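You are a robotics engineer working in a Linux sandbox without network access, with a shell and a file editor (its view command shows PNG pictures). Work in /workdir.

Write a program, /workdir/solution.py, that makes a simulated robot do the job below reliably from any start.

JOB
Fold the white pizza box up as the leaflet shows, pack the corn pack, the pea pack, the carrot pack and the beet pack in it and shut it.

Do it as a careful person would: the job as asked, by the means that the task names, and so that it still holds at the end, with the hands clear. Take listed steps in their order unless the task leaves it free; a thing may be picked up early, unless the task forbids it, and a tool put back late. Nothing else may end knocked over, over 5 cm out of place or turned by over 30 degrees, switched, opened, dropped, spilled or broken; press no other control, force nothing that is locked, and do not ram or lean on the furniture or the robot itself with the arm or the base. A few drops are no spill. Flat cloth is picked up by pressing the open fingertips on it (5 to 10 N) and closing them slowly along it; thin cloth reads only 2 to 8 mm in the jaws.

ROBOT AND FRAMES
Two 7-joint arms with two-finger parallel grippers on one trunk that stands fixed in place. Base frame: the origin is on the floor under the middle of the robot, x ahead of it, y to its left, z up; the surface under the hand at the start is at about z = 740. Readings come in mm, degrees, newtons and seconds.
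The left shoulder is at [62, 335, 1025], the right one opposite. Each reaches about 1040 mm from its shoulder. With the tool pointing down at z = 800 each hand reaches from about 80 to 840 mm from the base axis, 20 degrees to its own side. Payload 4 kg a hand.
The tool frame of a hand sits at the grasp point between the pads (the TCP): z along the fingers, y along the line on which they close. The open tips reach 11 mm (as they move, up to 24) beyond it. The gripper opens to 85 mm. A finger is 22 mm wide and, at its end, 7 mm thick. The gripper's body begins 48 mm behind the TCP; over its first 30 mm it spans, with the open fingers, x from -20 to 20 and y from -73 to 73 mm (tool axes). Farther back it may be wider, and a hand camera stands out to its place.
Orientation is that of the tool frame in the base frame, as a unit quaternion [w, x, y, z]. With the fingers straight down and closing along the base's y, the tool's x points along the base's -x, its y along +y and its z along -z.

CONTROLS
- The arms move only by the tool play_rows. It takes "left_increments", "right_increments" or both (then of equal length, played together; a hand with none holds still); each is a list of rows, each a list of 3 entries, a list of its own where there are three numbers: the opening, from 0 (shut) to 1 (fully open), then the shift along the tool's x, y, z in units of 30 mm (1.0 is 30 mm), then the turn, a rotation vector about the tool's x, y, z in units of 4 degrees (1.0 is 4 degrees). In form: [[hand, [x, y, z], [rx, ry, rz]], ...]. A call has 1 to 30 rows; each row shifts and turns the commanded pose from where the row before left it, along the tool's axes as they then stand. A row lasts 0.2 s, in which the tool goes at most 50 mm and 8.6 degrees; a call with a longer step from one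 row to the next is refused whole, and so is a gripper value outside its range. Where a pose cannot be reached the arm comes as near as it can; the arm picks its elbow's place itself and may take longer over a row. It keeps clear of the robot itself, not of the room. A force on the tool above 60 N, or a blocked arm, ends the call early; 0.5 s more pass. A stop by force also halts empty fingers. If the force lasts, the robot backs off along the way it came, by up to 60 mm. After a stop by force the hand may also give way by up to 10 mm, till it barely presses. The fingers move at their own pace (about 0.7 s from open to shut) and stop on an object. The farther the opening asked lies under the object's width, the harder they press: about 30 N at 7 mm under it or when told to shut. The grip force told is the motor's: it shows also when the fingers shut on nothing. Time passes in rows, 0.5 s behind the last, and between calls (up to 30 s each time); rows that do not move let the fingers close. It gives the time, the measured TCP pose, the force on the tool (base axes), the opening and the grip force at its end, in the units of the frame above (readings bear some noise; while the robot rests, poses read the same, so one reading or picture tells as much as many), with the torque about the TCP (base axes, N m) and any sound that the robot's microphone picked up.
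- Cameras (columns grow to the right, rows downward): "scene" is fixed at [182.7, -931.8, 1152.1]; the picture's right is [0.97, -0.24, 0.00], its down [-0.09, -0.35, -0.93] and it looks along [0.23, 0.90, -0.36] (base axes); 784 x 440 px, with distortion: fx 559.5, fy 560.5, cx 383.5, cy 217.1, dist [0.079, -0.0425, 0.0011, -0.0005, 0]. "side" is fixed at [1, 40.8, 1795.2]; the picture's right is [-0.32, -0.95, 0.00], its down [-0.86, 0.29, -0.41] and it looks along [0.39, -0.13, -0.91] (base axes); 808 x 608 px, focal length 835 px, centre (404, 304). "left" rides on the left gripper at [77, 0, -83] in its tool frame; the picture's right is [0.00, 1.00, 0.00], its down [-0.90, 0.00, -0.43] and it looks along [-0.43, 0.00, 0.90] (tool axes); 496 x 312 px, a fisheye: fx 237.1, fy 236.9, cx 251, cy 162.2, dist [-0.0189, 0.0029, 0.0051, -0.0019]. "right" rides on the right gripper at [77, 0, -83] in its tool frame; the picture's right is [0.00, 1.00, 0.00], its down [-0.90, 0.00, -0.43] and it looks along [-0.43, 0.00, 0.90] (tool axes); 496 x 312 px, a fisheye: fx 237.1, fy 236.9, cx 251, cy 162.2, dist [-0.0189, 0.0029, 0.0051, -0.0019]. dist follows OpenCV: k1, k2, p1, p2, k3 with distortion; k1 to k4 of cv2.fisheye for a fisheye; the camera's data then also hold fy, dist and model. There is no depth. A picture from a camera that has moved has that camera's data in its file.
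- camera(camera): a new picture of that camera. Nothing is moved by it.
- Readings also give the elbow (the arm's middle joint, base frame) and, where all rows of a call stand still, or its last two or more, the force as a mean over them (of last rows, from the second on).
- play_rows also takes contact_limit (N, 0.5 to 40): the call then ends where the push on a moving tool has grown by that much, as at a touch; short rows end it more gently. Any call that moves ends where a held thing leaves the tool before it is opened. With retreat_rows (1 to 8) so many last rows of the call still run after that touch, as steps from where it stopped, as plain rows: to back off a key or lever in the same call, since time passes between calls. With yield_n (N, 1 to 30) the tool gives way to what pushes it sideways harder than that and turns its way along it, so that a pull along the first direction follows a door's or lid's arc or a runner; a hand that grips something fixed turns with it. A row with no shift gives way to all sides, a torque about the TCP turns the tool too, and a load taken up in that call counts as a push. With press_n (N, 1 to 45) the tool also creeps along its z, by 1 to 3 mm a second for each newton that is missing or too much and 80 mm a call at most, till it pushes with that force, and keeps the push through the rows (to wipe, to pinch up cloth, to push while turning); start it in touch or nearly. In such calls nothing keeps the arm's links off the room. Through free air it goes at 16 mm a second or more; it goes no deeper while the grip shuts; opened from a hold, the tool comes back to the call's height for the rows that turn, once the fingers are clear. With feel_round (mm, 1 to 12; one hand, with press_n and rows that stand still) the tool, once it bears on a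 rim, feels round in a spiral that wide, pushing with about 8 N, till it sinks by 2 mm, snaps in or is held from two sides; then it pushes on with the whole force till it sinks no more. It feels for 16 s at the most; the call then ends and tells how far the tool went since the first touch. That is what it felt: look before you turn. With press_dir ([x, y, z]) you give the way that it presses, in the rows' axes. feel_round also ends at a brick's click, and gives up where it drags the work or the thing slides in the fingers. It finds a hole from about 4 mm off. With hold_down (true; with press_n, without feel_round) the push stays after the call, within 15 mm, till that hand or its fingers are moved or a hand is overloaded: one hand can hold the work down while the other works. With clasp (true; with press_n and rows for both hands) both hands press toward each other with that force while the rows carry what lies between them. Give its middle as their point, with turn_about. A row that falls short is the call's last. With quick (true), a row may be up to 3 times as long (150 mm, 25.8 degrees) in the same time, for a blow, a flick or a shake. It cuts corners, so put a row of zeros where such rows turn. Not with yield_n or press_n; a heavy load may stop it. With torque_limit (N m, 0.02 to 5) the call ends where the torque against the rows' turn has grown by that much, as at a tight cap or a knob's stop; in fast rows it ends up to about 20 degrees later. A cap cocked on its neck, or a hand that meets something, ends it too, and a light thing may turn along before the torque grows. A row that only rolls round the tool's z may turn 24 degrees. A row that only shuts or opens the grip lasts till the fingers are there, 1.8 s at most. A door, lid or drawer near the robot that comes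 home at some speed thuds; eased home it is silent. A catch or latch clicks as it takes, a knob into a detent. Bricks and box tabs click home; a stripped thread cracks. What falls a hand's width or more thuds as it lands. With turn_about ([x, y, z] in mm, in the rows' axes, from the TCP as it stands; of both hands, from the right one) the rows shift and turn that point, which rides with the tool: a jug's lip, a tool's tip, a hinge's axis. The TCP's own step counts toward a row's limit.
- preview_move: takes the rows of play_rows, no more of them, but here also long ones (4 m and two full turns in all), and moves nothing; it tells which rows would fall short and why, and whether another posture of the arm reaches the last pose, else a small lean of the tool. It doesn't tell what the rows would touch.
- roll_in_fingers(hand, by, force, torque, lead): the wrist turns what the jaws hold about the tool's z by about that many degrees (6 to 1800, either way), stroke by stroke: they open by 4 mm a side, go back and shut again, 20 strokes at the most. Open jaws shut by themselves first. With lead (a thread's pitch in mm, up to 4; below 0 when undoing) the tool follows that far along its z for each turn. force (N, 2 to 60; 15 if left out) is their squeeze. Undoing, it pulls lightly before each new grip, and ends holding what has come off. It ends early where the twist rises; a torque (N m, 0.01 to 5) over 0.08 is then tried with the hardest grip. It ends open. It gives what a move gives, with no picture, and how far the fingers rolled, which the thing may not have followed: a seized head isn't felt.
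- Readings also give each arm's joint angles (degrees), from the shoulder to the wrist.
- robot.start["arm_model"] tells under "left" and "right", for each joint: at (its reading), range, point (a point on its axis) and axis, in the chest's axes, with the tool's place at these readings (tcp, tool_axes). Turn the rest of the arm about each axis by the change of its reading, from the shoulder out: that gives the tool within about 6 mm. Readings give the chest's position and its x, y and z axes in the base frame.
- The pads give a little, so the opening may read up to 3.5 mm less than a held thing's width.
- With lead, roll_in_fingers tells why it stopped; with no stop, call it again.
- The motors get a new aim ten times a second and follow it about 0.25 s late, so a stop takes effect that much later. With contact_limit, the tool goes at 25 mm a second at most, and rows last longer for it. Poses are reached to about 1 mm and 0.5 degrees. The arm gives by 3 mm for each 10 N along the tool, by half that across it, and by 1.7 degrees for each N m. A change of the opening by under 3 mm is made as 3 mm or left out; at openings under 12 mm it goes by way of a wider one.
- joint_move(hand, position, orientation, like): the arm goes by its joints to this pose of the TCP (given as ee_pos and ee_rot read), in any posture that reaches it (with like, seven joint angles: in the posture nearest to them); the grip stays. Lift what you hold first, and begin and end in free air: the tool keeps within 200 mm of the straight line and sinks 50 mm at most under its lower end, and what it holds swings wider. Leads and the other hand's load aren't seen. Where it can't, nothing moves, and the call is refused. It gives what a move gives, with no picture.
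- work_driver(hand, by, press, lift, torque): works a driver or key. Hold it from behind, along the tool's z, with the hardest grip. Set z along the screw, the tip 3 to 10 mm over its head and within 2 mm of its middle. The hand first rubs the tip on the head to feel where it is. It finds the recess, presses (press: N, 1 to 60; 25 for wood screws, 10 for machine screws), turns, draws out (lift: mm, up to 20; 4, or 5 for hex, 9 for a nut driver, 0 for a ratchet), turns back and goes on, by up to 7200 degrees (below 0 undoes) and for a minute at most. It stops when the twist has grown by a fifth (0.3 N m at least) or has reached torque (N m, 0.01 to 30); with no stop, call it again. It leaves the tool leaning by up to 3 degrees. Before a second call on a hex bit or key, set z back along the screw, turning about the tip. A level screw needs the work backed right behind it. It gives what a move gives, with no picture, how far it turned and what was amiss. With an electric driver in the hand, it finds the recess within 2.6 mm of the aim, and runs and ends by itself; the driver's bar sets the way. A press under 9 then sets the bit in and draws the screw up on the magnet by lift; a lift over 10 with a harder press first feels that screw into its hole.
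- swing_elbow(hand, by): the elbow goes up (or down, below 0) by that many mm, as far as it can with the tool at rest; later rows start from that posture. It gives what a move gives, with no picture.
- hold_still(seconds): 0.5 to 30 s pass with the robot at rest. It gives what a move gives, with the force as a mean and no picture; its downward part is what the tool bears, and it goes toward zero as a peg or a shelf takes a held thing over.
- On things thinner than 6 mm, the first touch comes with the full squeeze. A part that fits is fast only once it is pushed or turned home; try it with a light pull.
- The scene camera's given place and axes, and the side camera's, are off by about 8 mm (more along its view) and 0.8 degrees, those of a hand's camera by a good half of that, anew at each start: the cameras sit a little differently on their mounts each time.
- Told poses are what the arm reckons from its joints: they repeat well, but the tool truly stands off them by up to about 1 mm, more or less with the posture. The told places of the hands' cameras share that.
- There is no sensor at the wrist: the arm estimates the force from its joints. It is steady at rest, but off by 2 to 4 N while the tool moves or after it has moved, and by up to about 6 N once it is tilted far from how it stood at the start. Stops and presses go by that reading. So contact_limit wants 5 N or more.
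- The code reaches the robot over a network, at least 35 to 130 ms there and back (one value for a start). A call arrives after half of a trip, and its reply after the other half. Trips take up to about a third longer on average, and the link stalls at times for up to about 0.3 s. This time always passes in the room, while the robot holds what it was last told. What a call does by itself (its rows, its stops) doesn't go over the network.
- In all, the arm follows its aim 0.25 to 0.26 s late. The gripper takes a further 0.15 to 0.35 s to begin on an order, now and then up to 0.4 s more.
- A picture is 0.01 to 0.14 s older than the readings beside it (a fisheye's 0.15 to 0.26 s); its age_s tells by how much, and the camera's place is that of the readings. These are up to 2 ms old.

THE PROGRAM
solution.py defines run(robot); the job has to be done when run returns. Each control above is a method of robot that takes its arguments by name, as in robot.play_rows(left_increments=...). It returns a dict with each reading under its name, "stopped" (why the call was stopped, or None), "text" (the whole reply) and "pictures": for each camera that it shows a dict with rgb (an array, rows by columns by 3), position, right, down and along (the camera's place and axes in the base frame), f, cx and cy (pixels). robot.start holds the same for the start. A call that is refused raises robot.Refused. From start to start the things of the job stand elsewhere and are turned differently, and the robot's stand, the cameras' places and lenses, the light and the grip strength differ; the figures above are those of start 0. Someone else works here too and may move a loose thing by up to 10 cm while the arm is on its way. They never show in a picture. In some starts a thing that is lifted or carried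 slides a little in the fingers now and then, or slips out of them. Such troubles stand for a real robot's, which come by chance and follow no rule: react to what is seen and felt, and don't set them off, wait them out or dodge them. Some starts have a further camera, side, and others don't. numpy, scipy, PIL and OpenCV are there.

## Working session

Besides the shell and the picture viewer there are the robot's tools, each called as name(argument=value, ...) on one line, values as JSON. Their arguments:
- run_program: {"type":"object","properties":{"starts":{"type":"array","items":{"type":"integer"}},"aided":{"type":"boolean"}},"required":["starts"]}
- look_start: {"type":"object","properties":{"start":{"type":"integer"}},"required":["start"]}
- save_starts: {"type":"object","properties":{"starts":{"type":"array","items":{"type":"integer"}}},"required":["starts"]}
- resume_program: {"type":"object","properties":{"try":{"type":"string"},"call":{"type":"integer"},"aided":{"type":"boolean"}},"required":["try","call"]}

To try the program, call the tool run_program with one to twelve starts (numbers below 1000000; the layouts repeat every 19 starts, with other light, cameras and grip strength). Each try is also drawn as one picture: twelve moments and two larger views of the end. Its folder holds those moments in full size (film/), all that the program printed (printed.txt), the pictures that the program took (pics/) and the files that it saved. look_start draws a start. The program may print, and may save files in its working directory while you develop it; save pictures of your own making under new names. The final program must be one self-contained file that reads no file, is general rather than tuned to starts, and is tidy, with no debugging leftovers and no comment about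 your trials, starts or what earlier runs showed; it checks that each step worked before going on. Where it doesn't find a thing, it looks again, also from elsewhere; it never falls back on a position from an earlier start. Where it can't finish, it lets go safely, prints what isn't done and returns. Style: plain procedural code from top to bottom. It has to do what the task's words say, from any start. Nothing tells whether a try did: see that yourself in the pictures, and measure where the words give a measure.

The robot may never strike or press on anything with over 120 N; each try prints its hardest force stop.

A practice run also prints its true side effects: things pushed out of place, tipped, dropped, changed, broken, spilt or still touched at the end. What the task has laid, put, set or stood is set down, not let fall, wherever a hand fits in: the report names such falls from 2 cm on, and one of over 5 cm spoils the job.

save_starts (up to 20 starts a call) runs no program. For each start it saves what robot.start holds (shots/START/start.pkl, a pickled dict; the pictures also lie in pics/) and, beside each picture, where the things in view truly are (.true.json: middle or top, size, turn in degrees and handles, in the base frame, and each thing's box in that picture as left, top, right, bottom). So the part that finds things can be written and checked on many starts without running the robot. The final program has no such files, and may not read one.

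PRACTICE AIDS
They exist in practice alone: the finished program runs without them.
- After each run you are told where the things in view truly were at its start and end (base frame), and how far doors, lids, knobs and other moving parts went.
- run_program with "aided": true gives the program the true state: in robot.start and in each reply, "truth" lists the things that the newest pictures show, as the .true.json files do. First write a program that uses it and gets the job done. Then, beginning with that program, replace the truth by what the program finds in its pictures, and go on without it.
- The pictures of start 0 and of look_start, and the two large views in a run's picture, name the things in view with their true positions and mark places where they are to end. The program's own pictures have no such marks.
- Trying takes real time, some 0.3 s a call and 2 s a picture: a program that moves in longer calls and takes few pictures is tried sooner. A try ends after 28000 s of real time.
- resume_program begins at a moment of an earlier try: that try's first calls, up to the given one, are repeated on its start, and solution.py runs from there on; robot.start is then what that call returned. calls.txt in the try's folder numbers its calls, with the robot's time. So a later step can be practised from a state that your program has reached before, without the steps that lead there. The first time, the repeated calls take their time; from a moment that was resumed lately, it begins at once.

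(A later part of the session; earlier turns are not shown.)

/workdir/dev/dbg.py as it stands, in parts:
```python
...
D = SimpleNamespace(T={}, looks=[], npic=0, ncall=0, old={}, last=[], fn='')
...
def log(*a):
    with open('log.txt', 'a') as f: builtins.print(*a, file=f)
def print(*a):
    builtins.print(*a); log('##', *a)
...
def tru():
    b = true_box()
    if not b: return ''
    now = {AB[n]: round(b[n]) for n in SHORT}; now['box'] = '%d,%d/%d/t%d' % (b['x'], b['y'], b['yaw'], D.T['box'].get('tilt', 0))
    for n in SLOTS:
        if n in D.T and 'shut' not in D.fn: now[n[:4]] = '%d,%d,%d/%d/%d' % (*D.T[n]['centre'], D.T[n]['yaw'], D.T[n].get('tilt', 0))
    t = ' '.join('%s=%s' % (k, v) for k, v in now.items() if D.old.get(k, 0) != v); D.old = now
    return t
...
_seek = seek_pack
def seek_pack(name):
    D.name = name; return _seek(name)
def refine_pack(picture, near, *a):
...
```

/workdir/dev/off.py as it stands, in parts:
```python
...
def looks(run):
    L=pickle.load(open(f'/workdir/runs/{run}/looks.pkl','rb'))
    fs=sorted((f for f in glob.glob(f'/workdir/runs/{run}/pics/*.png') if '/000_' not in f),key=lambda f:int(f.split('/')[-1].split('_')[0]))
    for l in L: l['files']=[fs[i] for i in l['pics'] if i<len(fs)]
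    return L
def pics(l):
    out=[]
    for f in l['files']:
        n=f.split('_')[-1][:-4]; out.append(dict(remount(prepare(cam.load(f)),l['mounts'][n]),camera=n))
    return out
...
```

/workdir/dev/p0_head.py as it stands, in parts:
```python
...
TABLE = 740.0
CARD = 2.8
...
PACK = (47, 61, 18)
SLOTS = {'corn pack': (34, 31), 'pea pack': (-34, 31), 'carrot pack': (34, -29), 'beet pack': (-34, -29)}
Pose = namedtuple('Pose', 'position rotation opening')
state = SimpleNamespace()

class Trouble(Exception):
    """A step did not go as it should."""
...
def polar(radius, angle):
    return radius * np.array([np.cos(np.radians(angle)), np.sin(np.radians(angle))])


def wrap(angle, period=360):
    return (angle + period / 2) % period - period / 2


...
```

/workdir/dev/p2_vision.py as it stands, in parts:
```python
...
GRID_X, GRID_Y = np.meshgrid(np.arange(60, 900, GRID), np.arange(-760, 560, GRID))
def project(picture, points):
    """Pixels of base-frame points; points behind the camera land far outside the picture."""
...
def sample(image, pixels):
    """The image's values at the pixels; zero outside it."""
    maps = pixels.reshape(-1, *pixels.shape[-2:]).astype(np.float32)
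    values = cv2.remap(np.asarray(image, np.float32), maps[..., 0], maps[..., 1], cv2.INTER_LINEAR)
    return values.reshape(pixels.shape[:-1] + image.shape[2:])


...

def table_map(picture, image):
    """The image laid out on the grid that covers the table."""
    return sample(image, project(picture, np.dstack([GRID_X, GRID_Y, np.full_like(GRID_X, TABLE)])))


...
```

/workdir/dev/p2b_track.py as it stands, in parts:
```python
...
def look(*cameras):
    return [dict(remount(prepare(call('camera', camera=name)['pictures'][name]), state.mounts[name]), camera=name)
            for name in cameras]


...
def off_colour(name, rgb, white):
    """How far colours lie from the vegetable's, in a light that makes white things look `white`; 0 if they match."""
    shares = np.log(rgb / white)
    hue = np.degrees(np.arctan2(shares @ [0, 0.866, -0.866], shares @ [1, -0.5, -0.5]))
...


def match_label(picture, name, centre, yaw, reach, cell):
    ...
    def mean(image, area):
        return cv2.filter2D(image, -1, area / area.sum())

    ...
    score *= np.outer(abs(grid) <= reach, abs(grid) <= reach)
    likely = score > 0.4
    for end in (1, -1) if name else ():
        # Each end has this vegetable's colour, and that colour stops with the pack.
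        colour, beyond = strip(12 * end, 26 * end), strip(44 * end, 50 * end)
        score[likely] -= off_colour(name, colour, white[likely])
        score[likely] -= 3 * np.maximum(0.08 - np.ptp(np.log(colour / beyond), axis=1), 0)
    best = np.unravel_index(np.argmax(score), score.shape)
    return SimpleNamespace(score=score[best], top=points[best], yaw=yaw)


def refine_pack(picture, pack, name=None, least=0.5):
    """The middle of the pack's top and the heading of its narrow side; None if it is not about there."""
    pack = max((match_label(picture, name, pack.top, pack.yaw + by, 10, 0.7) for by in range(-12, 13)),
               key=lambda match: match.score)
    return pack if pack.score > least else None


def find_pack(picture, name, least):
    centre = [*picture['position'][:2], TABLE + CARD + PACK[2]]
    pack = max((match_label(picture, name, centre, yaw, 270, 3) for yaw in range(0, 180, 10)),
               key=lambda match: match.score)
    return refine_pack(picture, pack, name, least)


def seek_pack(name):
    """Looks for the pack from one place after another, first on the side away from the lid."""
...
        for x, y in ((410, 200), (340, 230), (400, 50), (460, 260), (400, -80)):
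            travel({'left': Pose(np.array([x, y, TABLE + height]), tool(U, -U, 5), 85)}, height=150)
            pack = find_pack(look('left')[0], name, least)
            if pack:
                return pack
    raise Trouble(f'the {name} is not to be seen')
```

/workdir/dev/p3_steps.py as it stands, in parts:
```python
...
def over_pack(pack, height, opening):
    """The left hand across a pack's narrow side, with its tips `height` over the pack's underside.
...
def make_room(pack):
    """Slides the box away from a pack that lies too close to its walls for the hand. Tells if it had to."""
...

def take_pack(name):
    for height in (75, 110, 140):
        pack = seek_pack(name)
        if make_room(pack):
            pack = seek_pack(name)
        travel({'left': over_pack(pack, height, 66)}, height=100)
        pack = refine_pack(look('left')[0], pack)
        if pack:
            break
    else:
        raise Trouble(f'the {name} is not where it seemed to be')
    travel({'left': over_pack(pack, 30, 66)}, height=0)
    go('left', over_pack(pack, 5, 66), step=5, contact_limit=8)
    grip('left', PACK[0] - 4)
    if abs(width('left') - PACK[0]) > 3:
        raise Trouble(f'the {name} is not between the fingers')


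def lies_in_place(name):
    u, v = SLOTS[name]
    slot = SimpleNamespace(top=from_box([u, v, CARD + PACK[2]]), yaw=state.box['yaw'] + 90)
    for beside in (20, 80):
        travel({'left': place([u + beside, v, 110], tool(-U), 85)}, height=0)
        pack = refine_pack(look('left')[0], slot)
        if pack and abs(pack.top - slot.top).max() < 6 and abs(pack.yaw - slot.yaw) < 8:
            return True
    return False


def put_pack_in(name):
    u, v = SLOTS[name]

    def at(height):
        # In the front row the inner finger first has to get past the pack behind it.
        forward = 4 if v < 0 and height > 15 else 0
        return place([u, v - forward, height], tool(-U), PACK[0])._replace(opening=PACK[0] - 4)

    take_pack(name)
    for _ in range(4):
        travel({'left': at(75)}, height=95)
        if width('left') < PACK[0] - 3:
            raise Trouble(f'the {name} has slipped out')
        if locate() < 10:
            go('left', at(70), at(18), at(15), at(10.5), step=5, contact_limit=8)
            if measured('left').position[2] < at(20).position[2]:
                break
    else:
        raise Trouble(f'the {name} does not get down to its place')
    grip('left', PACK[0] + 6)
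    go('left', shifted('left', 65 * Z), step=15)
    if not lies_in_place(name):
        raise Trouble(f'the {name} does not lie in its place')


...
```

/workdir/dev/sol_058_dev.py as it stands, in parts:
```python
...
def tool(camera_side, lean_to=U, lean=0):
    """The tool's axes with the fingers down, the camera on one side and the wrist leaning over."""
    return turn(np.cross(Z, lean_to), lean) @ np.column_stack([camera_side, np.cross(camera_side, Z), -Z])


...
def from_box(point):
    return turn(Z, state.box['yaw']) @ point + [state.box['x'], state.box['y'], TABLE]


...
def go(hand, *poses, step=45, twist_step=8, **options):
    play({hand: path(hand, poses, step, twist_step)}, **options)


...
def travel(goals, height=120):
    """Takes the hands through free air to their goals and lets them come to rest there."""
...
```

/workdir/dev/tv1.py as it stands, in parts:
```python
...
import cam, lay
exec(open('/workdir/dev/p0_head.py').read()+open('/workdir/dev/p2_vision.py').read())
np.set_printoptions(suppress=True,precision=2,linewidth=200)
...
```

View /workdir/a.png

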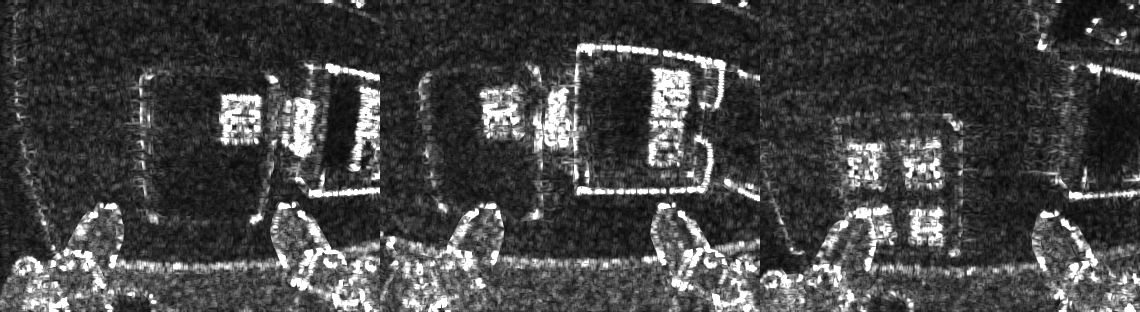

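```bash
cd /workdir && python3 - <<'E'
def sub(p,*pairs):
    s=open(p).read()
    for a,b in pairs:
        assert s.count(a)==1,(p,a)
        s=s.replace(a,b)
    open(p,'w').write(s)
sub('dev/p2_vision.py',
("def table_map(picture, image):","def table_map(picture, image, height=0):"),
("np.full_like(GRID_X, TABLE)","np.full_like(GRID_X, TABLE + height)"))
sub('dev/p0_head.py',("state = SimpleNamespace()","Pack = namedtuple('Pack', 'top yaw lies score', defaults=('label up', 0))\nstate = SimpleNamespace()"))
s=open('dev/p2b_track.py').read()
sub('dev/p2b_track.py',
("SimpleNamespace(score=score[best], top=points[best], yaw=yaw)","Pack(points[best], yaw, score=score[best])"),
(s[s.index("def seek_pack"):],'''def vegetable_mask(picture, name):
    """Where the picture has the vegetable's colour and is grainier than wood."""
    rgb = picture['rgb']
    grain = cv2.blur(np.sqrt(abs(cv2.cornerMinEigenVal(np.log(rgb[..., 0] + rgb[..., 1] + 60), 4))), (3, 3))
    coloured = off_colour(name, cv2.blur(rgb, (5, 5)) + 1, np.median(rgb[picture['card']], axis=0)) < 0.2
    return coloured & (grain > 2 * np.median(grain[picture['wood']]))


def find_fallen_pack(pictures, name):
    """A pack whose label does not show, by the patch of table over which most views have its vegetable."""
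    votes = sum(table_map(picture, vegetable_mask(picture, name), 14) for picture in pictures)
    votes = cv2.GaussianBlur(votes, (0, 0), 0.8)
    patches = cv2.connectedComponents(np.uint8(votes >= 0.65 * votes.max()))[1]
    patch = patches == patches.flat[np.argmax(votes)]
    middle, sides, yaw = cv2.minAreaRect(np.float32([GRID_X[patch], GRID_Y[patch]]).T)
    if votes.max() < 0.3 * len(pictures) or not 30 < max(sides) < 80:
        raise Trouble(f'the {name} is not to be seen')
    return Pack(np.array([*middle, TABLE + CARD + PACK[2]]), yaw + 90 * np.argmin(sides),
                'on edge' if min(sides) < 30 else 'label down')


def seek_pack(name):
    """Looks for the pack from one place after another, first on the side away from the lid."""
    pictures = []
    for height, least in ((210, 0.7), (260, 0.6), (170, 0.6)):
        for x, y in ((410, 200), (340, 230), (400, 50), (460, 260), (400, -80)):
            travel({'left': Pose(np.array([x, y, TABLE + height]), tool(U, -U, 5), 85)}, height=150)
            pictures += look('left')
            pack = find_pack(pictures[-1], name, least)
            if pack:
                return pack
    return find_fallen_pack(pictures, name)
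'''))
sub('dev/p3_steps.py',
("SimpleNamespace(top=from_box([u, v, CARD + PACK[2]]), yaw=state.box['yaw'] + 90)","Pack(from_box([u, v, CARD + PACK[2]]), state.box['yaw'] + 90)"),
('''def take_pack(name):''','''def vegetable_share(picture, name, point):
    """How much of the picture round the point shows the vegetable."""
    return sample(vegetable_mask(picture, name), project(picture, point + 4 * np.array([U, V, Z, -U, -V, -Z]))).mean()


def lay_flat(name, pack):
    """Tips a pack that stands on its edge onto the face that has no label."""
    def bareness(side):
        travel({'left': Pose(pack.top + 90 * side - 30 * U + 110 * Z, tool(U), 85)})
        return vegetable_share(look('left')[0], name, pack.top + 9 * side + 8 * Z)

    across = np.array([*polar(1, pack.yaw), 0])
    bare = max((across, -across), key=bareness)
    over = over_pack(pack, 38, 0)
    travel({'left': over._replace(position=over.position - 24 * bare)})
    go('left', over._replace(position=over.position + 10 * bare), step=3, contact_limit=8)


def take_pack(name):'''),
('''    for height in (75, 110, 140):
        pack = seek_pack(name)
        if make_room(pack):
            pack = seek_pack(name)
        travel({'left': over_pack(pack, height, 66)}, height=100)
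        pack = refine_pack(look('left')[0], pack)
        if pack:
''','''    for height in (75, 110, 140, 90, 120):
        pack = seek_pack(name)
        if make_room(pack):
            continue
        if pack.lies == 'on edge':
            lay_flat(name, pack)
            continue
        travel({'left': over_pack(pack, height, 66)}, height=100)
        if pack.lies == 'label up':
            pack = refine_pack(look('left')[0], pack)
        if pack:
'''),
('''        raise Trouble(f'the {name} is not between the fingers')
''','''        raise Trouble(f'the {name} is not between the fingers')
    return pack
'''),
("def lies_in_place(name):","def lies_in_place(name, lies):"),
('''        pack = refine_pack(look('left')[0], slot)
''','''        picture = look('left')[0]
        if lies == 'label down' and vegetable_share(picture, name, slot.top) > 0.5:
            return True
        pack = refine_pack(picture, slot)
'''),
("    take_pack(name)\n","    pack = take_pack(name)\n"),
("if not lies_in_place(name):","if not lies_in_place(name, pack.lies):"))
sub('dev/dbg.py',("    D.name = name; return _seek(name)","    D.name = name; p = _seek(name)\n    if p.lies != 'label up': log('  FALLEN', p, tru())\n    return p"))
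E
cat > dev/tedge.py <<'E'
exec(open('/workdir/dev/off.py').read())
for run,sl in (('060_start209',slice(3,7)),('057_start123',slice(0,6))):
    L=looks(run)[sl]; P=[pics(l)[-1] for l in L]
    for n in SLOTS:
        try: p=find_fallen_pack(P,n); t=L[-1]['T'][n]; print(n,p.lies,(p.top-t['centre'])[:2],round(wrap(p.yaw-t['yaw'],180)))
        except Trouble as e: print(e)
E
python3 dev/tedge.py; ./lg 209 'run:|DROP' | head -4 | cut -c1-80
```

```text
corn pack label down [2. 1.] 0
pea pack label down [1. 0.] 0
the carrot pack is not to be seen
beet pack on edge [17.67  2.48] -78
corn pack label down [ 0. -2.] -4
pea pack label down [-1.  0.] 1
carrot pack label down [ 0. -1.] 3
beet pack on edge [-21.92  -1.62] -86
484 788s run:12 L tip 0,-135,76 F 0,0,0 w46.8 carr=424,92,821/-80/0 
485 791s run:13 L tip 0,-135,79 F 0,1,0 w60.1 box=423,-43/180/t0 carr=427,70,763
## DROP 0 -135 10 -> [  -3.9 -112.3   23. ] 89.0 90
525 850s run:12 L tip -8,-200,75 F 1,0,-1 w46.8 corn=392,-75,752/-91/0 beet=434,
```

```bash
cd /workdir && ls && ls dev && cat mk && wc -l dev/p*.py && cat dev/p0_head.py dev/p1_motion.py
```

```text
a.png
b.png
dev
lg
m_scene.png
m_side.png
mk
mont.py
ortho.py
pics
rs
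ru
runs
rv
sc
shots
solution.py
start0
tb
tr.py
_rs.py
arm.py
cam.py
dbg.py
drop.txt
e1.py
e2.py
e3.py
e4.py
e5.py
e6.py
e7.py
e8.py
lay.py
lib0.py
lib1.py
mock.py
off.py
p0_head.py
p1_motion.py
p2_vision.py
p2b_track.py
p3_steps.py
sol_042.py
sol_043.py
sol_044.py
sol_058_dev.py
steps.py
steps_ok033.py
tcol.py
tcol2.py
tedge.py
tid.py
tlid.py
tlow.py
tsp.py
tv1.py
tv2.py
tv3.py
tv4.py
tv5.py
tv6.py
v1
#!/bin/bash
# ./mk -> dev build with logging ; ./mk final -> clean ; ./mk extra.py -> dev + extra
cd /workdir/dev; cat p0_head.py p1_motion.py p2_vision.py p2b_track.py p3_steps.py > ../solution.py
[ "$1" = final ] || cat dbg.py $1 >> ../solution.py
cd ..; python3 -c "exec(open('solution.py').read())"; wc -l solution.py
  123 dev/p0_head.py
  170 dev/p1_motion.py
  176 dev/p2_vision.py
  173 dev/p2b_track.py
  556 dev/p3_steps.py
 1198 total
"""Folds the pizza box, packs the four vegetable packs in it and shuts it.

Lengths are in mm, angles in degrees, forces in N. Most places are given in the box frame: its
origin is on the table under the middle of the box's base, v points toward the lid, z up, and u
across, toward the robot once the blank has been slid to its working place.
"""
import re
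from collections import namedtuple
from functools import partial
from types import SimpleNamespace

import cv2
import numpy as np
from scipy.optimize import least_squares
from scipy.spatial.transform import Rotation

U, V, Z = np.eye(3)
HANDS = ('left', 'right')
TABLE = 740.0
CARD = 2.8
CAMERAS = ('left', 'right', 'scene')
PACK = (47, 61, 18)
SLOTS = {'corn pack': (34, 31), 'pea pack': (-34, 31), 'carrot pack': (34, -29), 'beet pack': (-34, -29)}

Pose = namedtuple('Pose', 'position rotation opening')
Pack = namedtuple('Pack', 'top yaw lies score', defaults=('label up', 0))
state = SimpleNamespace()


class Trouble(Exception):
    """A step did not go as it should."""


# ---------------------------------------------------------------- geometry

def unit(vector):
    return np.asarray(vector, float) / np.linalg.norm(vector)


def turn(axis, angle):
    return Rotation.from_rotvec(unit(axis) * np.radians(angle)).as_matrix()


def polar(radius, angle):
    return radius * np.array([np.cos(np.radians(angle)), np.sin(np.radians(angle))])


def wrap(angle, period=360):
    return (angle + period / 2) % period - period / 2


def panel(parent, out, hinge, corners):
    """A piece of the blank that is creased to its parent at `hinge` mm along `out`."""
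    corners = np.array(corners, float)
    if cv2.contourArea(corners.astype(np.float32), True) < 0:
        corners = corners[::-1]
    rim, tangents = [], []
    for a, b in zip(corners, np.roll(corners, -1, axis=0)):
        count = int(np.linalg.norm(b - a) // 5) + 1
        rim += [[*(a + (b - a) * (i + 0.5) / count), 0] for i in range(count)]
        tangents += [unit([*(b - a), 0])] * count
    rim, normals = np.array(rim), np.cross(tangents, Z)
    sides = np.unique(normals, axis=0)
    bounds = np.c_[sides, (rim @ sides.T).max(axis=0)]
    return SimpleNamespace(parent=parent, out=out, hinge=hinge, length=(rim @ out).max() - hinge, rim=rim,
                           tangents=np.array(tangents), normals=normals, bounds=bounds)


def cut_blank():
    def both_halves(*half):
        return [*half, *[(-u, v) for u, v in half[::-1]]]

    panels = {
        'base': panel(None, V, 0, both_halves((81.5, -86.7), (81.5, 86.6))),
        'front wall': panel('base', -V, 86.7, both_halves((81.5, -86.7), (81.5, -136.5))),
        'wall top': panel('front wall', -V, 136.5, both_halves((78.7, -136.5), (78.7, -143.4))),
        'inner wall': panel('wall top', -V, 143.4, both_halves(
            (78.7, -143.4), (75.8, -191.4), (61, -191.4), (61, -194.4), (28, -194.4), (28, -191.4))),
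        'back wall': panel('base', V, 86.6, both_halves((81.5, 86.6), (81.5, 137))),
        'lid': panel('back wall', V, 137, both_halves((76.7, 137), (76.7, 299.5))),
        'flap': panel('lid', V, 299.5, both_halves((72, 299.5), (60.2, 340.4)))}
    for name, s in (('near', 1), ('far', -1)):
        side = [(81.5, -83.1), (131.7, -83.1), (131.7, 83.1), (81.5, 83.1)]
        ear = [(84.5, 83.1), (129.2, 83.1), (129.2, 122.5), (119.2, 142.3), (84.5, 142.3)]
        wing = [(76.7, 143.5), (86, 146), (92.5, 150.5), (100.7, 159), (109, 172), (118.2, 189.5), (118.2, 276.3),
                (76.7, 292.6)]
        panels[name + ' side'] = panel('base', s * U, 81.5, np.multiply(side, [s, 1]))
        panels[name + ' back ear'] = panel(name + ' side', V, 83.1, np.multiply(ear, [s, 1]))
        panels[name + ' front ear'] = panel(name + ' side', -V, 83.1, np.multiply(ear, [s, -1]))
        panels[name + ' wing'] = panel('lid', s * U, 76.7, np.multiply(wing, [s, 1]))
    return panels


def on_panel(piece, points):
    return np.all(points @ piece.bounds[:, :3].T < piece.bounds[:, 3], axis=1)


def cut_rims(panels):
    """For the rim points of all panels, whether they lie on a cut edge and not on a crease."""
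    beyond = np.vstack([piece.rim + piece.normals for piece in panels.values()])
    return ~np.any([on_panel(piece, beyond) for piece in panels.values()], axis=0)


PANELS = cut_blank()
CUT = cut_rims(PANELS)
TRAY = [name for name in PANELS if re.search('side|front|wall top|inner', name)]


def panel_frames(box):
    """For each panel the rotation and shift that take it from the flat blank to the base frame.

    `box` holds x, y and yaw of the box frame, the panel that is 'down' on the table and, under each
    panel's name, the angle of its crease.
    """
    frames = {'base': (np.eye(3), np.zeros(3))}
    for name, piece in PANELS.items():
        if piece.parent:
            rotation, shift = frames[piece.parent]
            folded = rotation @ turn([piece.out[1], -piece.out[0], 0], box[name])
            frames[name] = (folded, shift + (rotation - folded) @ piece.out * piece.hinge)
    laid = turn(Z, box['yaw']) @ frames[box['down']][0].T
    origin = [box['x'], box['y'], TABLE + CARD / 2] - laid @ frames[box['down']][1]
    return {name: (laid @ rotation, laid @ shift + origin) for name, (rotation, shift) in frames.items()}


# ---------------------------------------------------------------- poses of the hands

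def tool(camera_side, lean_to=U, lean=0):
    """The tool's axes with the fingers down, the camera on one side and the wrist leaning over."""
    return turn(np.cross(Z, lean_to), lean) @ np.column_stack([camera_side, np.cross(camera_side, Z), -Z])


def tip_reach(opening):
    """How far the fingertips stand beyond the TCP."""
    return np.interp(opening, [0, 20, 30, 40, 50, 60, 70, 85], [24, 24, 23.4, 22.5, 21, 18.9, 16.2, 11])


def from_box(point):
    return turn(Z, state.box['yaw']) @ point + [state.box['x'], state.box['y'], TABLE]


def place(point, rotation, opening, offset=(0, 0)):
    """The pose that has the fingertips, or the spot `offset` beside their middle, at a point of the box frame."""
    rotation = turn(Z, state.box['yaw']) @ rotation
    return Pose(from_box(point) - rotation @ [*offset, tip_reach(opening)], rotation, opening)


def place_finger(point, rotation, opening, side, back=False):
    """The pose that has the tip of the finger on `side` at the point, with its pad or with its back."""
    return place(point, rotation, opening, (0, np.sign(rotation[:, 1] @ side) * (opening / 2 + 7 * back)))


# ---------------------------------------------------------------- moving the arms

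UPRIGHT = {'left': [35, 20, 0, 95, 0, 65, -35], 'right': [5, 15, 0, 100, 0, 65, -5]}
LEANING = [15, 30, 0, 130, -85, 40, 60]
WRIST_STOP = {'left': -245, 'right': -160}
LEFT_SHOULDER = np.array([62, 335, 1025])


def call(control, **arguments):
    reply = getattr(state.robot, control)(**arguments)
    if 'left_ee_pos' in reply:
        state.reading = reply
    state.clicks += ''.join(re.findall('heard:.*', reply['text'])).count('click')
    return reply


def width(hand):
    return state.reading[hand + '_gripper_width']


def force(hand):
    """The force on the tool, in the box frame."""
    return state.reading[hand + '_ft_force'] @ turn(Z, state.box['yaw'])


def measured(hand):
    opening = state.command[hand].opening if hand in state.command else np.clip(width(hand), 0, 85)
    rotation = Rotation.from_quat(np.roll(state.reading[hand + '_ee_rot'], -1)).as_matrix()
    return Pose(np.array(state.reading[hand + '_ee_pos'], float), rotation, opening)


def shifted(hand, by):
    """The hand's commanded pose, moved along the box frame's axes."""
    pose = state.command[hand]
    return pose._replace(position=pose.position + turn(Z, state.box['yaw']) @ by)


def row_to(hand, pose):
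    """The row that takes the commanded pose to `pose`, or as far toward it as one row may."""
    position, rotation, _ = state.command[hand]
    shift = (pose.position - position) @ rotation
    twist = Rotation.from_matrix(rotation.T @ pose.rotation).as_rotvec()
    share = 1 / max(1, np.linalg.norm(shift) / 49, np.degrees(np.linalg.norm(twist)) / 8.5)
    shift, twist = share * shift, share * twist
    state.command[hand] = Pose(position + rotation @ shift, rotation @ Rotation.from_rotvec(twist).as_matrix(),
                               pose.opening)
    return [float(pose.opening / 85), (shift / 30).tolist(), (np.degrees(twist) / 4).tolist()]


def path(hand, poses, step=45, twist_step=8):
    """The poses, one for each row, that lead from the commanded pose through `poses`."""
    steps = []
    for start, end in zip([state.command[hand], *poses], poses):
        shift = end.position - start.position
        twist = Rotation.from_matrix(start.rotation.T @ end.rotation).as_rotvec()
        count = int(np.ceil(max(1, np.linalg.norm(shift) / step, np.degrees(np.linalg.norm(twist)) / twist_step)))
        for share in np.arange(1, count + 1) / count:
            rotation = start.rotation @ Rotation.from_rotvec(share * twist).as_matrix()
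            steps.append(Pose(start.position + share * shift, rotation, end.opening))
    return steps


def play(paths, rest=0, **limits):
    """Plays each hand's path and `rest` still rows. With a limit given, a stop is an ordinary end."""
    count = max(map(len, paths.values())) + rest
    paths = {hand: steps + steps[-1:] * (count - len(steps)) for hand, steps in paths.items()}
    while count > 0:
        rows = {hand + '_increments': [row_to(hand, pose) for pose in steps[:30]] for hand, steps in paths.items()}
        reply, played = call('play_rows', **rows, **limits), min(30, count)
        short = dict(re.findall(r'(left|right) hand out of reach.*?row (\d+)', reply['text']))
        if reply['stopped']:
            # A stop takes the command from both hands, so a hand that was pressing has to be sent there again.
            paths = {hand: paths.get(hand, [state.command[hand]] * count) for hand in HANDS}
            state.command = {hand: measured(hand) for hand in HANDS}
            if limits:
                return
            if 'left the tool' not in reply['stopped']:
                raise Trouble('the arm was stopped: ' + reply['stopped'])
            row = re.search(r'row (\d+)', reply['stopped'])
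            played = max(1, int(row.group(1)) - 1) if row else played
            paths, count = {hand: steps + steps[-1:] for hand, steps in paths.items()}, count + 1
        elif short:
            played = min(map(int, short.values()))
            for hand, steps in paths.items():
                state.command[hand] = measured(hand) if hand in short else steps[played - 1]
                if np.linalg.norm(state.command[hand].position - steps[played - 1].position) > 15:
                    raise Trouble(f'the {hand} arm is at the end of its reach')
        paths, count = {hand: steps[played:] for hand, steps in paths.items()}, count - played


def go(hand, *poses, step=45, twist_step=8, **options):
    play({hand: path(hand, poses, step, twist_step)}, **options)


def grip(hand, opening, rest=0):
    go(hand, state.command[hand]._replace(opening=opening), rest=rest)


def wrist_angle(hand, rotation):
    """The heading of the tool's camera side, counted from where the wrist runs into its stop."""
    side = rotation[:, 0] + rotation[2, 0] * (rotation[:, 2] - Z) / (1 - rotation[2, 2])
    return (np.degrees(np.arctan2(side[1], side[0])) - WRIST_STOP[hand]) % 360


def route(hand, goal, height):
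    """The path up to `height`, across and down to the goal, with the wrist turning the way that it can."""
    start = state.command[hand]
    up, over = (pose._replace(position=np.maximum(pose.position, [-np.inf, -np.inf, TABLE + height]))
                for pose in (start, goal))
    first, last = wrist_angle(hand, start.rotation), wrist_angle(hand, goal.rotation)
    between = [Pose(up.position + share * (over.position - up.position),
                    tool([*polar(1, WRIST_STOP[hand] + first + share * (last - first)), 0]), goal.opening)
               for share in np.linspace(0, 1, int(abs(last - first) // 80) + 2)[1:-1]]
    return path(hand, [up, *between, over, goal])


def travel(goals, height=120):
    """Takes the hands through free air to their goals and lets them come to rest there."""
    play({hand: route(hand, goal, height) for hand, goal in goals.items()}, rest=2)
    for hand, goal in goals.items():
        state.command[hand] = measured(hand)
        if np.linalg.norm(state.command[hand].position - goal.position) > 5:
            raise Trouble(f'the {hand} hand does not get where it should')


def swing(hand, pose, posture):
    """Takes the hand to the pose with its arm in the given posture."""
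    orientation = np.roll(Rotation.from_matrix(pose.rotation).as_quat(), 1)
    call('joint_move', hand=hand, position=pose.position.tolist(), orientation=orientation.tolist(), like=posture)
    state.command[hand] = measured(hand)


def press(hand, push):
    """Lowers the command of a hand that is in touch until it bears down with `push`."""
    for _ in range(3):
        felt = force(hand)[2]
        if abs(felt - push) < 0.1 * push:
            return
        sag = measured(hand).position[2] - state.command[hand].position[2]
        give = np.clip(sag / felt, 0.3, 0.6) if felt > 4 else 0.3
        go(hand, shifted(hand, -Z * give * (push - felt)), step=5)
```

```bash
cd /workdir && cat dev/p2_vision.py dev/p2b_track.py
```

```text
# ---------------------------------------------------------------- pictures

GRID = 4.0
GRID_X, GRID_Y = np.meshgrid(np.arange(60, 900, GRID), np.arange(-760, 560, GRID))


def project(picture, points):
    """Pixels of base-frame points; points behind the camera land far outside the picture."""
    x, y, z = np.moveaxis((points - picture['position']) @ picture['axes'], -1, 0)
    k = picture.get('dist')
    if picture.get('model') == 'fisheye':
        radius = np.hypot(x, y) + 1e-9
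        t = np.arctan2(radius, z)
        t2 = np.minimum(t, 1.3) ** 2
        scale = t * (1 + t2 * (k[0] + t2 * (k[1] + t2 * (k[2] + t2 * k[3])))) / radius
        a, b = x * scale, y * scale
    else:
        a, b = x / np.maximum(z, 1), y / np.maximum(z, 1)
        if k is not None:
            r2 = np.minimum(a * a + b * b, 1)
            scale = 1 + r2 * (k[0] + r2 * (k[1] + r2 * k[4]))
            a, b = (a * scale + 2 * k[2] * a * b + k[3] * (r2 + 2 * a * a),
                    b * scale + 2 * k[3] * a * b + k[2] * (r2 + 2 * b * b))
    return np.stack([picture['f'] * a + picture['cx'], picture.get('fy', picture['f']) * b + picture['cy']], -1)


def sample(image, pixels):
    """The image's values at the pixels; zero outside it."""
    maps = pixels.reshape(-1, *pixels.shape[-2:]).astype(np.float32)
    values = cv2.remap(np.asarray(image, np.float32), maps[..., 0], maps[..., 1], cv2.INTER_LINEAR)
    return values.reshape(pixels.shape[:-1] + image.shape[2:])


def tint(rgb):
    """High for wood and for the card's brown cut edges, low for the card's white faces."""
    return np.log((rgb[..., 0] + 8) / (rgb[..., 2] + 8))


def prepare(raw):
    """The picture with masks of wood and card, and with a whiteness that is nil on wood in any light."""
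    rgb = cv2.GaussianBlur(np.asarray(raw['rgb'], np.float32), (0, 0), 0.6)
    wood = (tint(rgb) > 0.6) & (rgb[..., 0] > 55)
    red, green, blue = np.median(rgb[wood], axis=0) if wood.any() else (150, 100, 60)
    card = (abs(tint(rgb) - 0.2) < 0.25) & (rgb[..., 0] > 0.9 * green)
    layers = np.dstack([tint(rgb), rgb[..., 2] - rgb[..., 0] * blue / red]).astype(np.float32)
    axes = np.column_stack([raw['right'], raw['down'], raw['along']])
    return dict(raw, rgb=rgb, wood=wood, card=card, layers=layers, wood_tint=tint(np.array([red, green, blue])),
                position=np.array(raw['position'], float), axes=axes)


def remount(picture, error):
    """The picture with its camera shifted by error[:3] and turned by error[3:], in the camera's axes."""
    return dict(picture, position=picture['position'] + picture['axes'] @ error[:3],
                axes=picture['axes'] @ Rotation.from_rotvec(np.radians(error[3:])).as_matrix())


def table_map(picture, image, height=0):
    """The image laid out on the grid that covers the table."""
    return sample(image, project(picture, np.dstack([GRID_X, GRID_Y, np.full_like(GRID_X, TABLE + height)])))


def fill(shape, outlines):
    mask = np.zeros(shape[:2], np.uint8)
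    for outline in outlines:
        cv2.fillPoly(mask, [np.round(np.clip(outline, -2000, 2000) * 8).astype(np.int32)], 1, shift=3)
    return mask


def grow(mask, cells):
    disc = cv2.getStructuringElement(cv2.MORPH_ELLIPSE, (2 * abs(cells) + 1,) * 2)
    return (cv2.dilate if cells > 0 else cv2.erode)(mask.astype(np.uint8), disc)


# ---------------------------------------------------------------- finding the box

def outlines(box):
    return [PANELS[name].rim @ rotation.T + shift for name, (rotation, shift) in panel_frames(box).items()]


def silhouette(picture, box):
    return fill(picture['rgb'].shape, [project(picture, outline) for outline in outlines(box)])


def search_box(pictures, box, reach, swivel):
    """The place, within `reach` and `swivel` of the box's, where its shape best covers card and is ringed by wood."""
    maps = [table_map(picture, picture['card'].astype(float) - picture['wood']) for picture in pictures]
    best = (-np.inf, box)
    for yaw in box['yaw'] + np.arange(-swivel, swivel + 1, 4):
        score = np.where(np.hypot(GRID_X - box['x'], GRID_Y - box['y']) < reach, 0, -np.inf)
        for picture, seen in zip(pictures, maps):
            eye = picture['position']
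            shadows = [eye + (points - eye) * (eye[2] - TABLE) / np.maximum(eye[2] - points[:, 2:], 20)
                       for points in outlines(dict(box, yaw=yaw))]
            shape = fill((201, 201), [(points[:, :2] - [box['x'], box['y']]) / GRID + 100 for points in shadows])
            score = score + cv2.filter2D(seen, -1, 3.0 * shape - 2.0 * grow(shape, 5), borderType=cv2.BORDER_CONSTANT)
        cell = np.unravel_index(np.argmax(score), score.shape)
        if score[cell] > best[0]:
            best = (score[cell], dict(box, x=GRID_X[cell], y=GRID_Y[cell], yaw=yaw))
    return best[1]


def rim_points(frames, eye):
    """Points round all panels, on the faces turned toward the eye."""
    return np.vstack([(PANELS[name].rim + np.sign((eye - shift) @ rotation[:, 2]) * Z * CARD / 2) @ rotation.T + shift
                      for name, (rotation, shift) in frames.items()])


def covered(frames, eye, points, beyond):
    """Whether the line from the eye to each point, drawn on by the share `beyond`, goes through card."""
    hit = np.zeros(len(points), bool)
    for name, (rotation, shift) in frames.items():
        start, rays = (eye - shift) @ rotation, (points - eye) @ rotation
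        share = (np.sign(start[2]) * CARD / 2 - start[2]) / (rays[:, 2] + 1e-9)
        hit |= on_panel(PANELS[name], start + share[:, None] * rays) & (share > 0) & (share < 1 + beyond)
    return hit


def match_edges(picture, box, span):
    """Pairs rim points with steps from white card to wood or to a brown cut edge, within `span` pixels.

    Returns the points' numbers, the steps' pixels and the directions across them.
    """
    frames, eye = panel_frames(box), picture['position']
    points = rim_points(frames, eye)
    out = np.vstack([PANELS[name].normals @ rotation.T for name, (rotation, _) in frames.items()])
    along = np.vstack([PANELS[name].tangents @ rotation.T for name, (rotation, _) in frames.items()])
    cut_shows = CUT & (np.sum(out * (eye - points), axis=1) > 0.4 * np.linalg.norm(eye - points, axis=1))
    bare_behind = ~covered(frames, eye, points + 4 * out, 9)
    chosen = np.flatnonzero((cut_shows | bare_behind) & ~covered(frames, eye, points, -0.004))
    pixels, beside, outside = (project(picture, (points + by)[chosen]) for by in (0, along, out))
    across = (beside - pixels)[:, ::-1] * [1, -1]
    across *= np.sign(np.sum(across * (outside - pixels), axis=1, keepdims=True))
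    across /= np.linalg.norm(across, axis=1, keepdims=True) + 1e-9

    steps = np.arange(-span - 2, span + 2.1, 0.5)
    brown, white = np.moveaxis(sample(picture['layers'], pixels[:, None] + steps[:, None] * across[:, None]), -1, 0)
    likely = ((brown[:, 8:] > np.maximum(brown[:, :-8] + 0.14, 0.4)) & (brown[:, :-8] < 0.6)
              & (white[:, :-8] > np.maximum(1.6 * white[:, 8:], 15)))
    fall = np.maximum(white[:, 3:-5] - white[:, 5:-3], 0)
    peak = np.argmax(fall * likely / (1 + (steps[4:-4] / span) ** 2), axis=1)
    weights = fall ** 2 * (abs(np.arange(fall.shape[1]) - peak[:, None]) <= 3) + 1e-9
    offsets = weights @ steps[4:-4] / weights.sum(axis=1)
    found = (fall * likely).max(axis=1) > 4
    return chosen[found], (pixels + offsets[:, None] * across)[found], across[found]


def fit_box(pictures, box, loose=(), cameras=(), spans=(12, 5, 3)):
    """Fits the box's place, the creases named in `loose` and the mounts of `cameras` to the outline seen.

    Returns the box, the mounts' errors and how far each matched rim point lies off its edge (pixels).
    """
    names = ['x', 'y', 'yaw', *loose]
    freedom = np.array([50, 50, 20] + [10] * len(loose) + [5, 5, 5, 0.7, 0.7, 0.7] * len(cameras))

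    def changed(change):
        errors = dict(zip(cameras, change[len(names):].reshape(-1, 6)))
        views = [remount(p, errors[p['camera']]) if p['camera'] in errors else p for p in pictures]
        return dict(box, **{name: box[name] + by for name, by in zip(names, change)}), errors, views

    def misses(change, matches):
        trial, _, views = changed(change)
        frames = panel_frames(trial)
        off = [np.sum((project(view, rim_points(frames, view['position'])[chosen]) - edge) * across, axis=1)
               for view, (chosen, edge, across) in zip(views, matches)]
        return np.concatenate([*off, change / freedom])

    change = np.zeros(len(freedom))
    for span in spans:
        trial, _, views = changed(change)
        matches = [match_edges(view, trial, span) for view in views]
        fit = least_squares(misses, change, args=(matches,), loss='cauchy', f_scale=span / 4, max_nfev=12)
        change = fit.x
    return *changed(change)[:2], abs(fit.fun[:-len(freedom)])


def fits(picture, box, error=np.zeros(6)):
    """Whether the picture shows hardly any wood where the box should be.

    Faces that look down are left out, as the light off the table tints them brown.
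    """
    picture = remount(picture, error)
    tinted = [project(picture, outline) for outline, (rotation, shift) in zip(outlines(box), panel_frames(box).values())
              if rotation[2, 2] * np.sign((picture['position'] - shift) @ rotation[:, 2]) < -0.2]
    inside = grow(silhouette(picture, box), -3) > grow(fill(picture['rgb'].shape, tinted), 3)
    return np.sum(grow(picture['wood'], -2)[inside]) <= 0.03 * inside.sum() + 20


def distance(box, other):
    """About how far the box's parts lie from where they would at the other place."""
    return np.hypot(box['x'] - other['x'], box['y'] - other['y']) + 2.5 * abs(wrap(box['yaw'] - other['yaw']))


def look(*cameras):
    return [dict(remount(prepare(call('camera', camera=name)['pictures'][name]), state.mounts[name]), camera=name)
            for name in cameras]


def support(pictures, box, span=3):
    """How much of the edges in the pictures lies on the box's rims."""
    return sum(len(np.unique(match_edges(picture, box, span)[1] // 6, axis=0)) for picture in pictures)


def follow_box(pictures, box, creases):
    """The box fitted to the pictures from a first guess; the named creases may stand at any angle."""
    springy = ('back wall', 'lid', 'flap') if state.locked else ('near side', 'far side')
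    loose = sorted({*creases, *(name for name in springy if box[name] > 8 and box['down'] == 'base')})
    for spans in ((16, 6), (6, 3)):
        for name in creases:
            guesses = [box | {name: angle} for angle in range(-4, 112, 4)]
            box = max(guesses, key=partial(support, pictures, span=spans[1]))
        box = fit_box(pictures, box, loose, spans=spans)[0]
    return box


def find_box(pictures, expected, creases):
    """The box as the pictures show it; if it is not quite where expected, the table round there is searched too."""
    box = follow_box(pictures, expected, creases)
    if distance(box, expected) > 8 or not all(fits(picture, box) for picture in pictures):
        found = search_box(pictures, expected | {name: box[name] for name in creases}, 130, 40)
        guesses = [found | {'x': found['x'] + x, 'y': found['y'] + y}
                   for x, y in ((0, 0), (15, 0), (-15, 0), (0, 25), (0, -25))]
        other = max((follow_box(pictures, guess, ()) for guess in guesses), key=partial(support, pictures))
        if support(pictures, other) > 1.05 * support(pictures, box):
            box = follow_box(pictures, other, creases)
    return box


def locate(*creases, pictures=None):
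    """Finds the box again and measures the named creases. Returns how far the box has moved."""
    pictures = pictures or look(*CAMERAS)
    before = state.box
    box = max((find_box(pictures, before | {'down': down}, creases) for down in {before['down'], 'base'}),
              key=partial(support, pictures))
    if support(pictures, box) < 80:
        raise Trouble('the box does not look as it should')
    state.box = box
    return distance(box, before)


def choose_spot(pictures, preferred):
    """The place near the preferred one that leaves the most bare table round the box."""
    left, right, scene = (table_map(picture, picture['wood'] | grow(silhouette(picture, state.box), 3)) > 0.5
                          for picture in pictures)
    # The scene camera also sees the table's wooden front, which must not count as part of its top.
    taken = grow(grow((left | right | grow(scene, -7)) == 0, -2), 2).astype(np.float32)
    shape = fill((241, 241), [points[:, :2] / GRID + 120
                              for points in outlines(dict(state.box, x=0, y=0, yaw=preferred['yaw']))])
    weights = sum(weight * grow(shape, cells) for cells, weight in ((2, 3.0), (5, 3.0), (8, 0.3)))
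    if not state.locked:
        # A finger has to get down to the table ahead of the front wall.
        finger = turn(Z, preferred['yaw'])[:2, 1] * -205 / GRID + 120
        weights += 15 * grow(fill(shape.shape, [[finger]]), 9)
    cost = cv2.filter2D(taken, -1, weights) + np.hypot(GRID_X - preferred['x'], GRID_Y - preferred['y'])
    cell = np.unravel_index(np.argmin(cost), cost.shape)
    return dict(preferred, x=GRID_X[cell], y=GRID_Y[cell])


# ---------------------------------------------------------------- finding the packs

# Each vegetable's range of hues, from red at 0 through yellow at 60 to green at 120.
HUES = {'corn pack': (40, 52), 'pea pack': (65, 140), 'carrot pack': (10, 24), 'beet pack': (-60, -3)}


def off_colour(name, rgb, white):
    """How far colours lie from the vegetable's, in a light that makes white things look `white`; 0 if they match."""
    shares = np.log(rgb / white)
    hue = np.degrees(np.arctan2(shares @ [0, 0.866, -0.866], shares @ [1, -0.5, -0.5]))
    return 0.025 * abs(hue - np.clip(hue, *HUES[name])) + 3 * np.maximum(0.13 - np.ptp(shares, axis=-1), 0)


def match_label(picture, name, centre, yaw, reach, cell):
    """The best place within `reach` of `centre` for a white label across the named pack, or across any."""
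    def axis(half):
        return cell * np.arange(-(half // cell), half // cell + 1)

    def mean(image, area):
        return cv2.filter2D(image, -1, area / area.sum())

    def strip(first, last):
        return mean(flat, np.outer((axis(50) - first) * (axis(50) - last) <= 0, np.ones_like(axis(19))))[likely]

    grid = axis(reach + 50)
    points = np.dstack(np.meshgrid(grid, grid, 0)) @ turn(Z, yaw).T + centre
    flat = sample(picture['rgb'], project(picture, points)) + 1
    label = np.outer(np.clip(4.5 - abs(axis(26)) / 2, 0, 1), np.clip(9.5 - abs(axis(21)) / 2, 0, 1))
    white, whole = mean(flat, label), np.ones_like(label)
    blue = cv2.morphologyEx(flat[..., 2], cv2.MORPH_CLOSE, np.ones((int(4 // cell) | 1,) * 2))
    spread = np.sqrt(abs(mean(blue ** 2, whole) - mean(blue, whole) ** 2) + 25)
    score = (mean(blue, label) - mean(blue, 1 - label)) * label.std() / spread
    score -= 4 * np.maximum(picture['wood_tint'] - 0.7 - tint(white), 0)
    score *= np.outer(abs(grid) <= reach, abs(grid) <= reach)
    likely = score > 0.4
    for end in (1, -1) if name else ():
        # Each end has this vegetable's colour, and that colour stops with the pack.
        colour, beyond = strip(12 * end, 26 * end), strip(44 * end, 50 * end)
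        score[likely] -= off_colour(name, colour, white[likely])
        score[likely] -= 3 * np.maximum(0.08 - np.ptp(np.log(colour / beyond), axis=1), 0)
    best = np.unravel_index(np.argmax(score), score.shape)
    return Pack(points[best], yaw, score=score[best])


def refine_pack(picture, pack, name=None, least=0.5):
    """The middle of the pack's top and the heading of its narrow side; None if it is not about there."""
    pack = max((match_label(picture, name, pack.top, pack.yaw + by, 10, 0.7) for by in range(-12, 13)),
               key=lambda match: match.score)
    return pack if pack.score > least else None


def find_pack(picture, name, least):
    centre = [*picture['position'][:2], TABLE + CARD + PACK[2]]
    pack = max((match_label(picture, name, centre, yaw, 270, 3) for yaw in range(0, 180, 10)),
               key=lambda match: match.score)
    return refine_pack(picture, pack, name, least)


def vegetable_mask(picture, name):
    """Where the picture has the vegetable's colour and is grainier than wood."""
    rgb = picture['rgb']
    grain = cv2.blur(np.sqrt(abs(cv2.cornerMinEigenVal(np.log(rgb[..., 0] + rgb[..., 1] + 60), 4))), (3, 3))
    coloured = off_colour(name, cv2.blur(rgb, (5, 5)) + 1, np.median(rgb[picture['card']], axis=0)) < 0.2
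    return coloured & (grain > 2 * np.median(grain[picture['wood']]))


def find_fallen_pack(pictures, name):
    """A pack whose label does not show, by the patch of table over which most views have its vegetable."""
    votes = sum(table_map(picture, vegetable_mask(picture, name), 14) for picture in pictures)
    votes = cv2.GaussianBlur(votes, (0, 0), 0.8)
    patches = cv2.connectedComponents(np.uint8(votes >= 0.65 * votes.max()))[1]
    patch = patches == patches.flat[np.argmax(votes)]
    middle, sides, yaw = cv2.minAreaRect(np.float32([GRID_X[patch], GRID_Y[patch]]).T)
    if votes.max() < 0.3 * len(pictures) or not 30 < max(sides) < 80:
        raise Trouble(f'the {name} is not to be seen')
    return Pack(np.array([*middle, TABLE + CARD + PACK[2]]), yaw + 90 * np.argmin(sides),
                'on edge' if min(sides) < 30 else 'label down')


def seek_pack(name):
    """Looks for the pack from one place after another, first on the side away from the lid."""
    pictures = []
    for height, least in ((210, 0.7), (260, 0.6), (170, 0.6)):
        for x, y in ((410, 200), (340, 230), (400, 50), (460, 260), (400, -80)):
            travel({'left': Pose(np.array([x, y, TABLE + height]), tool(U, -U, 5), 85)}, height=150)
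            pictures += look('left')
            pack = find_pack(pictures[-1], name, least)
            if pack:
                return pack
    return find_fallen_pack(pictures, name)
```

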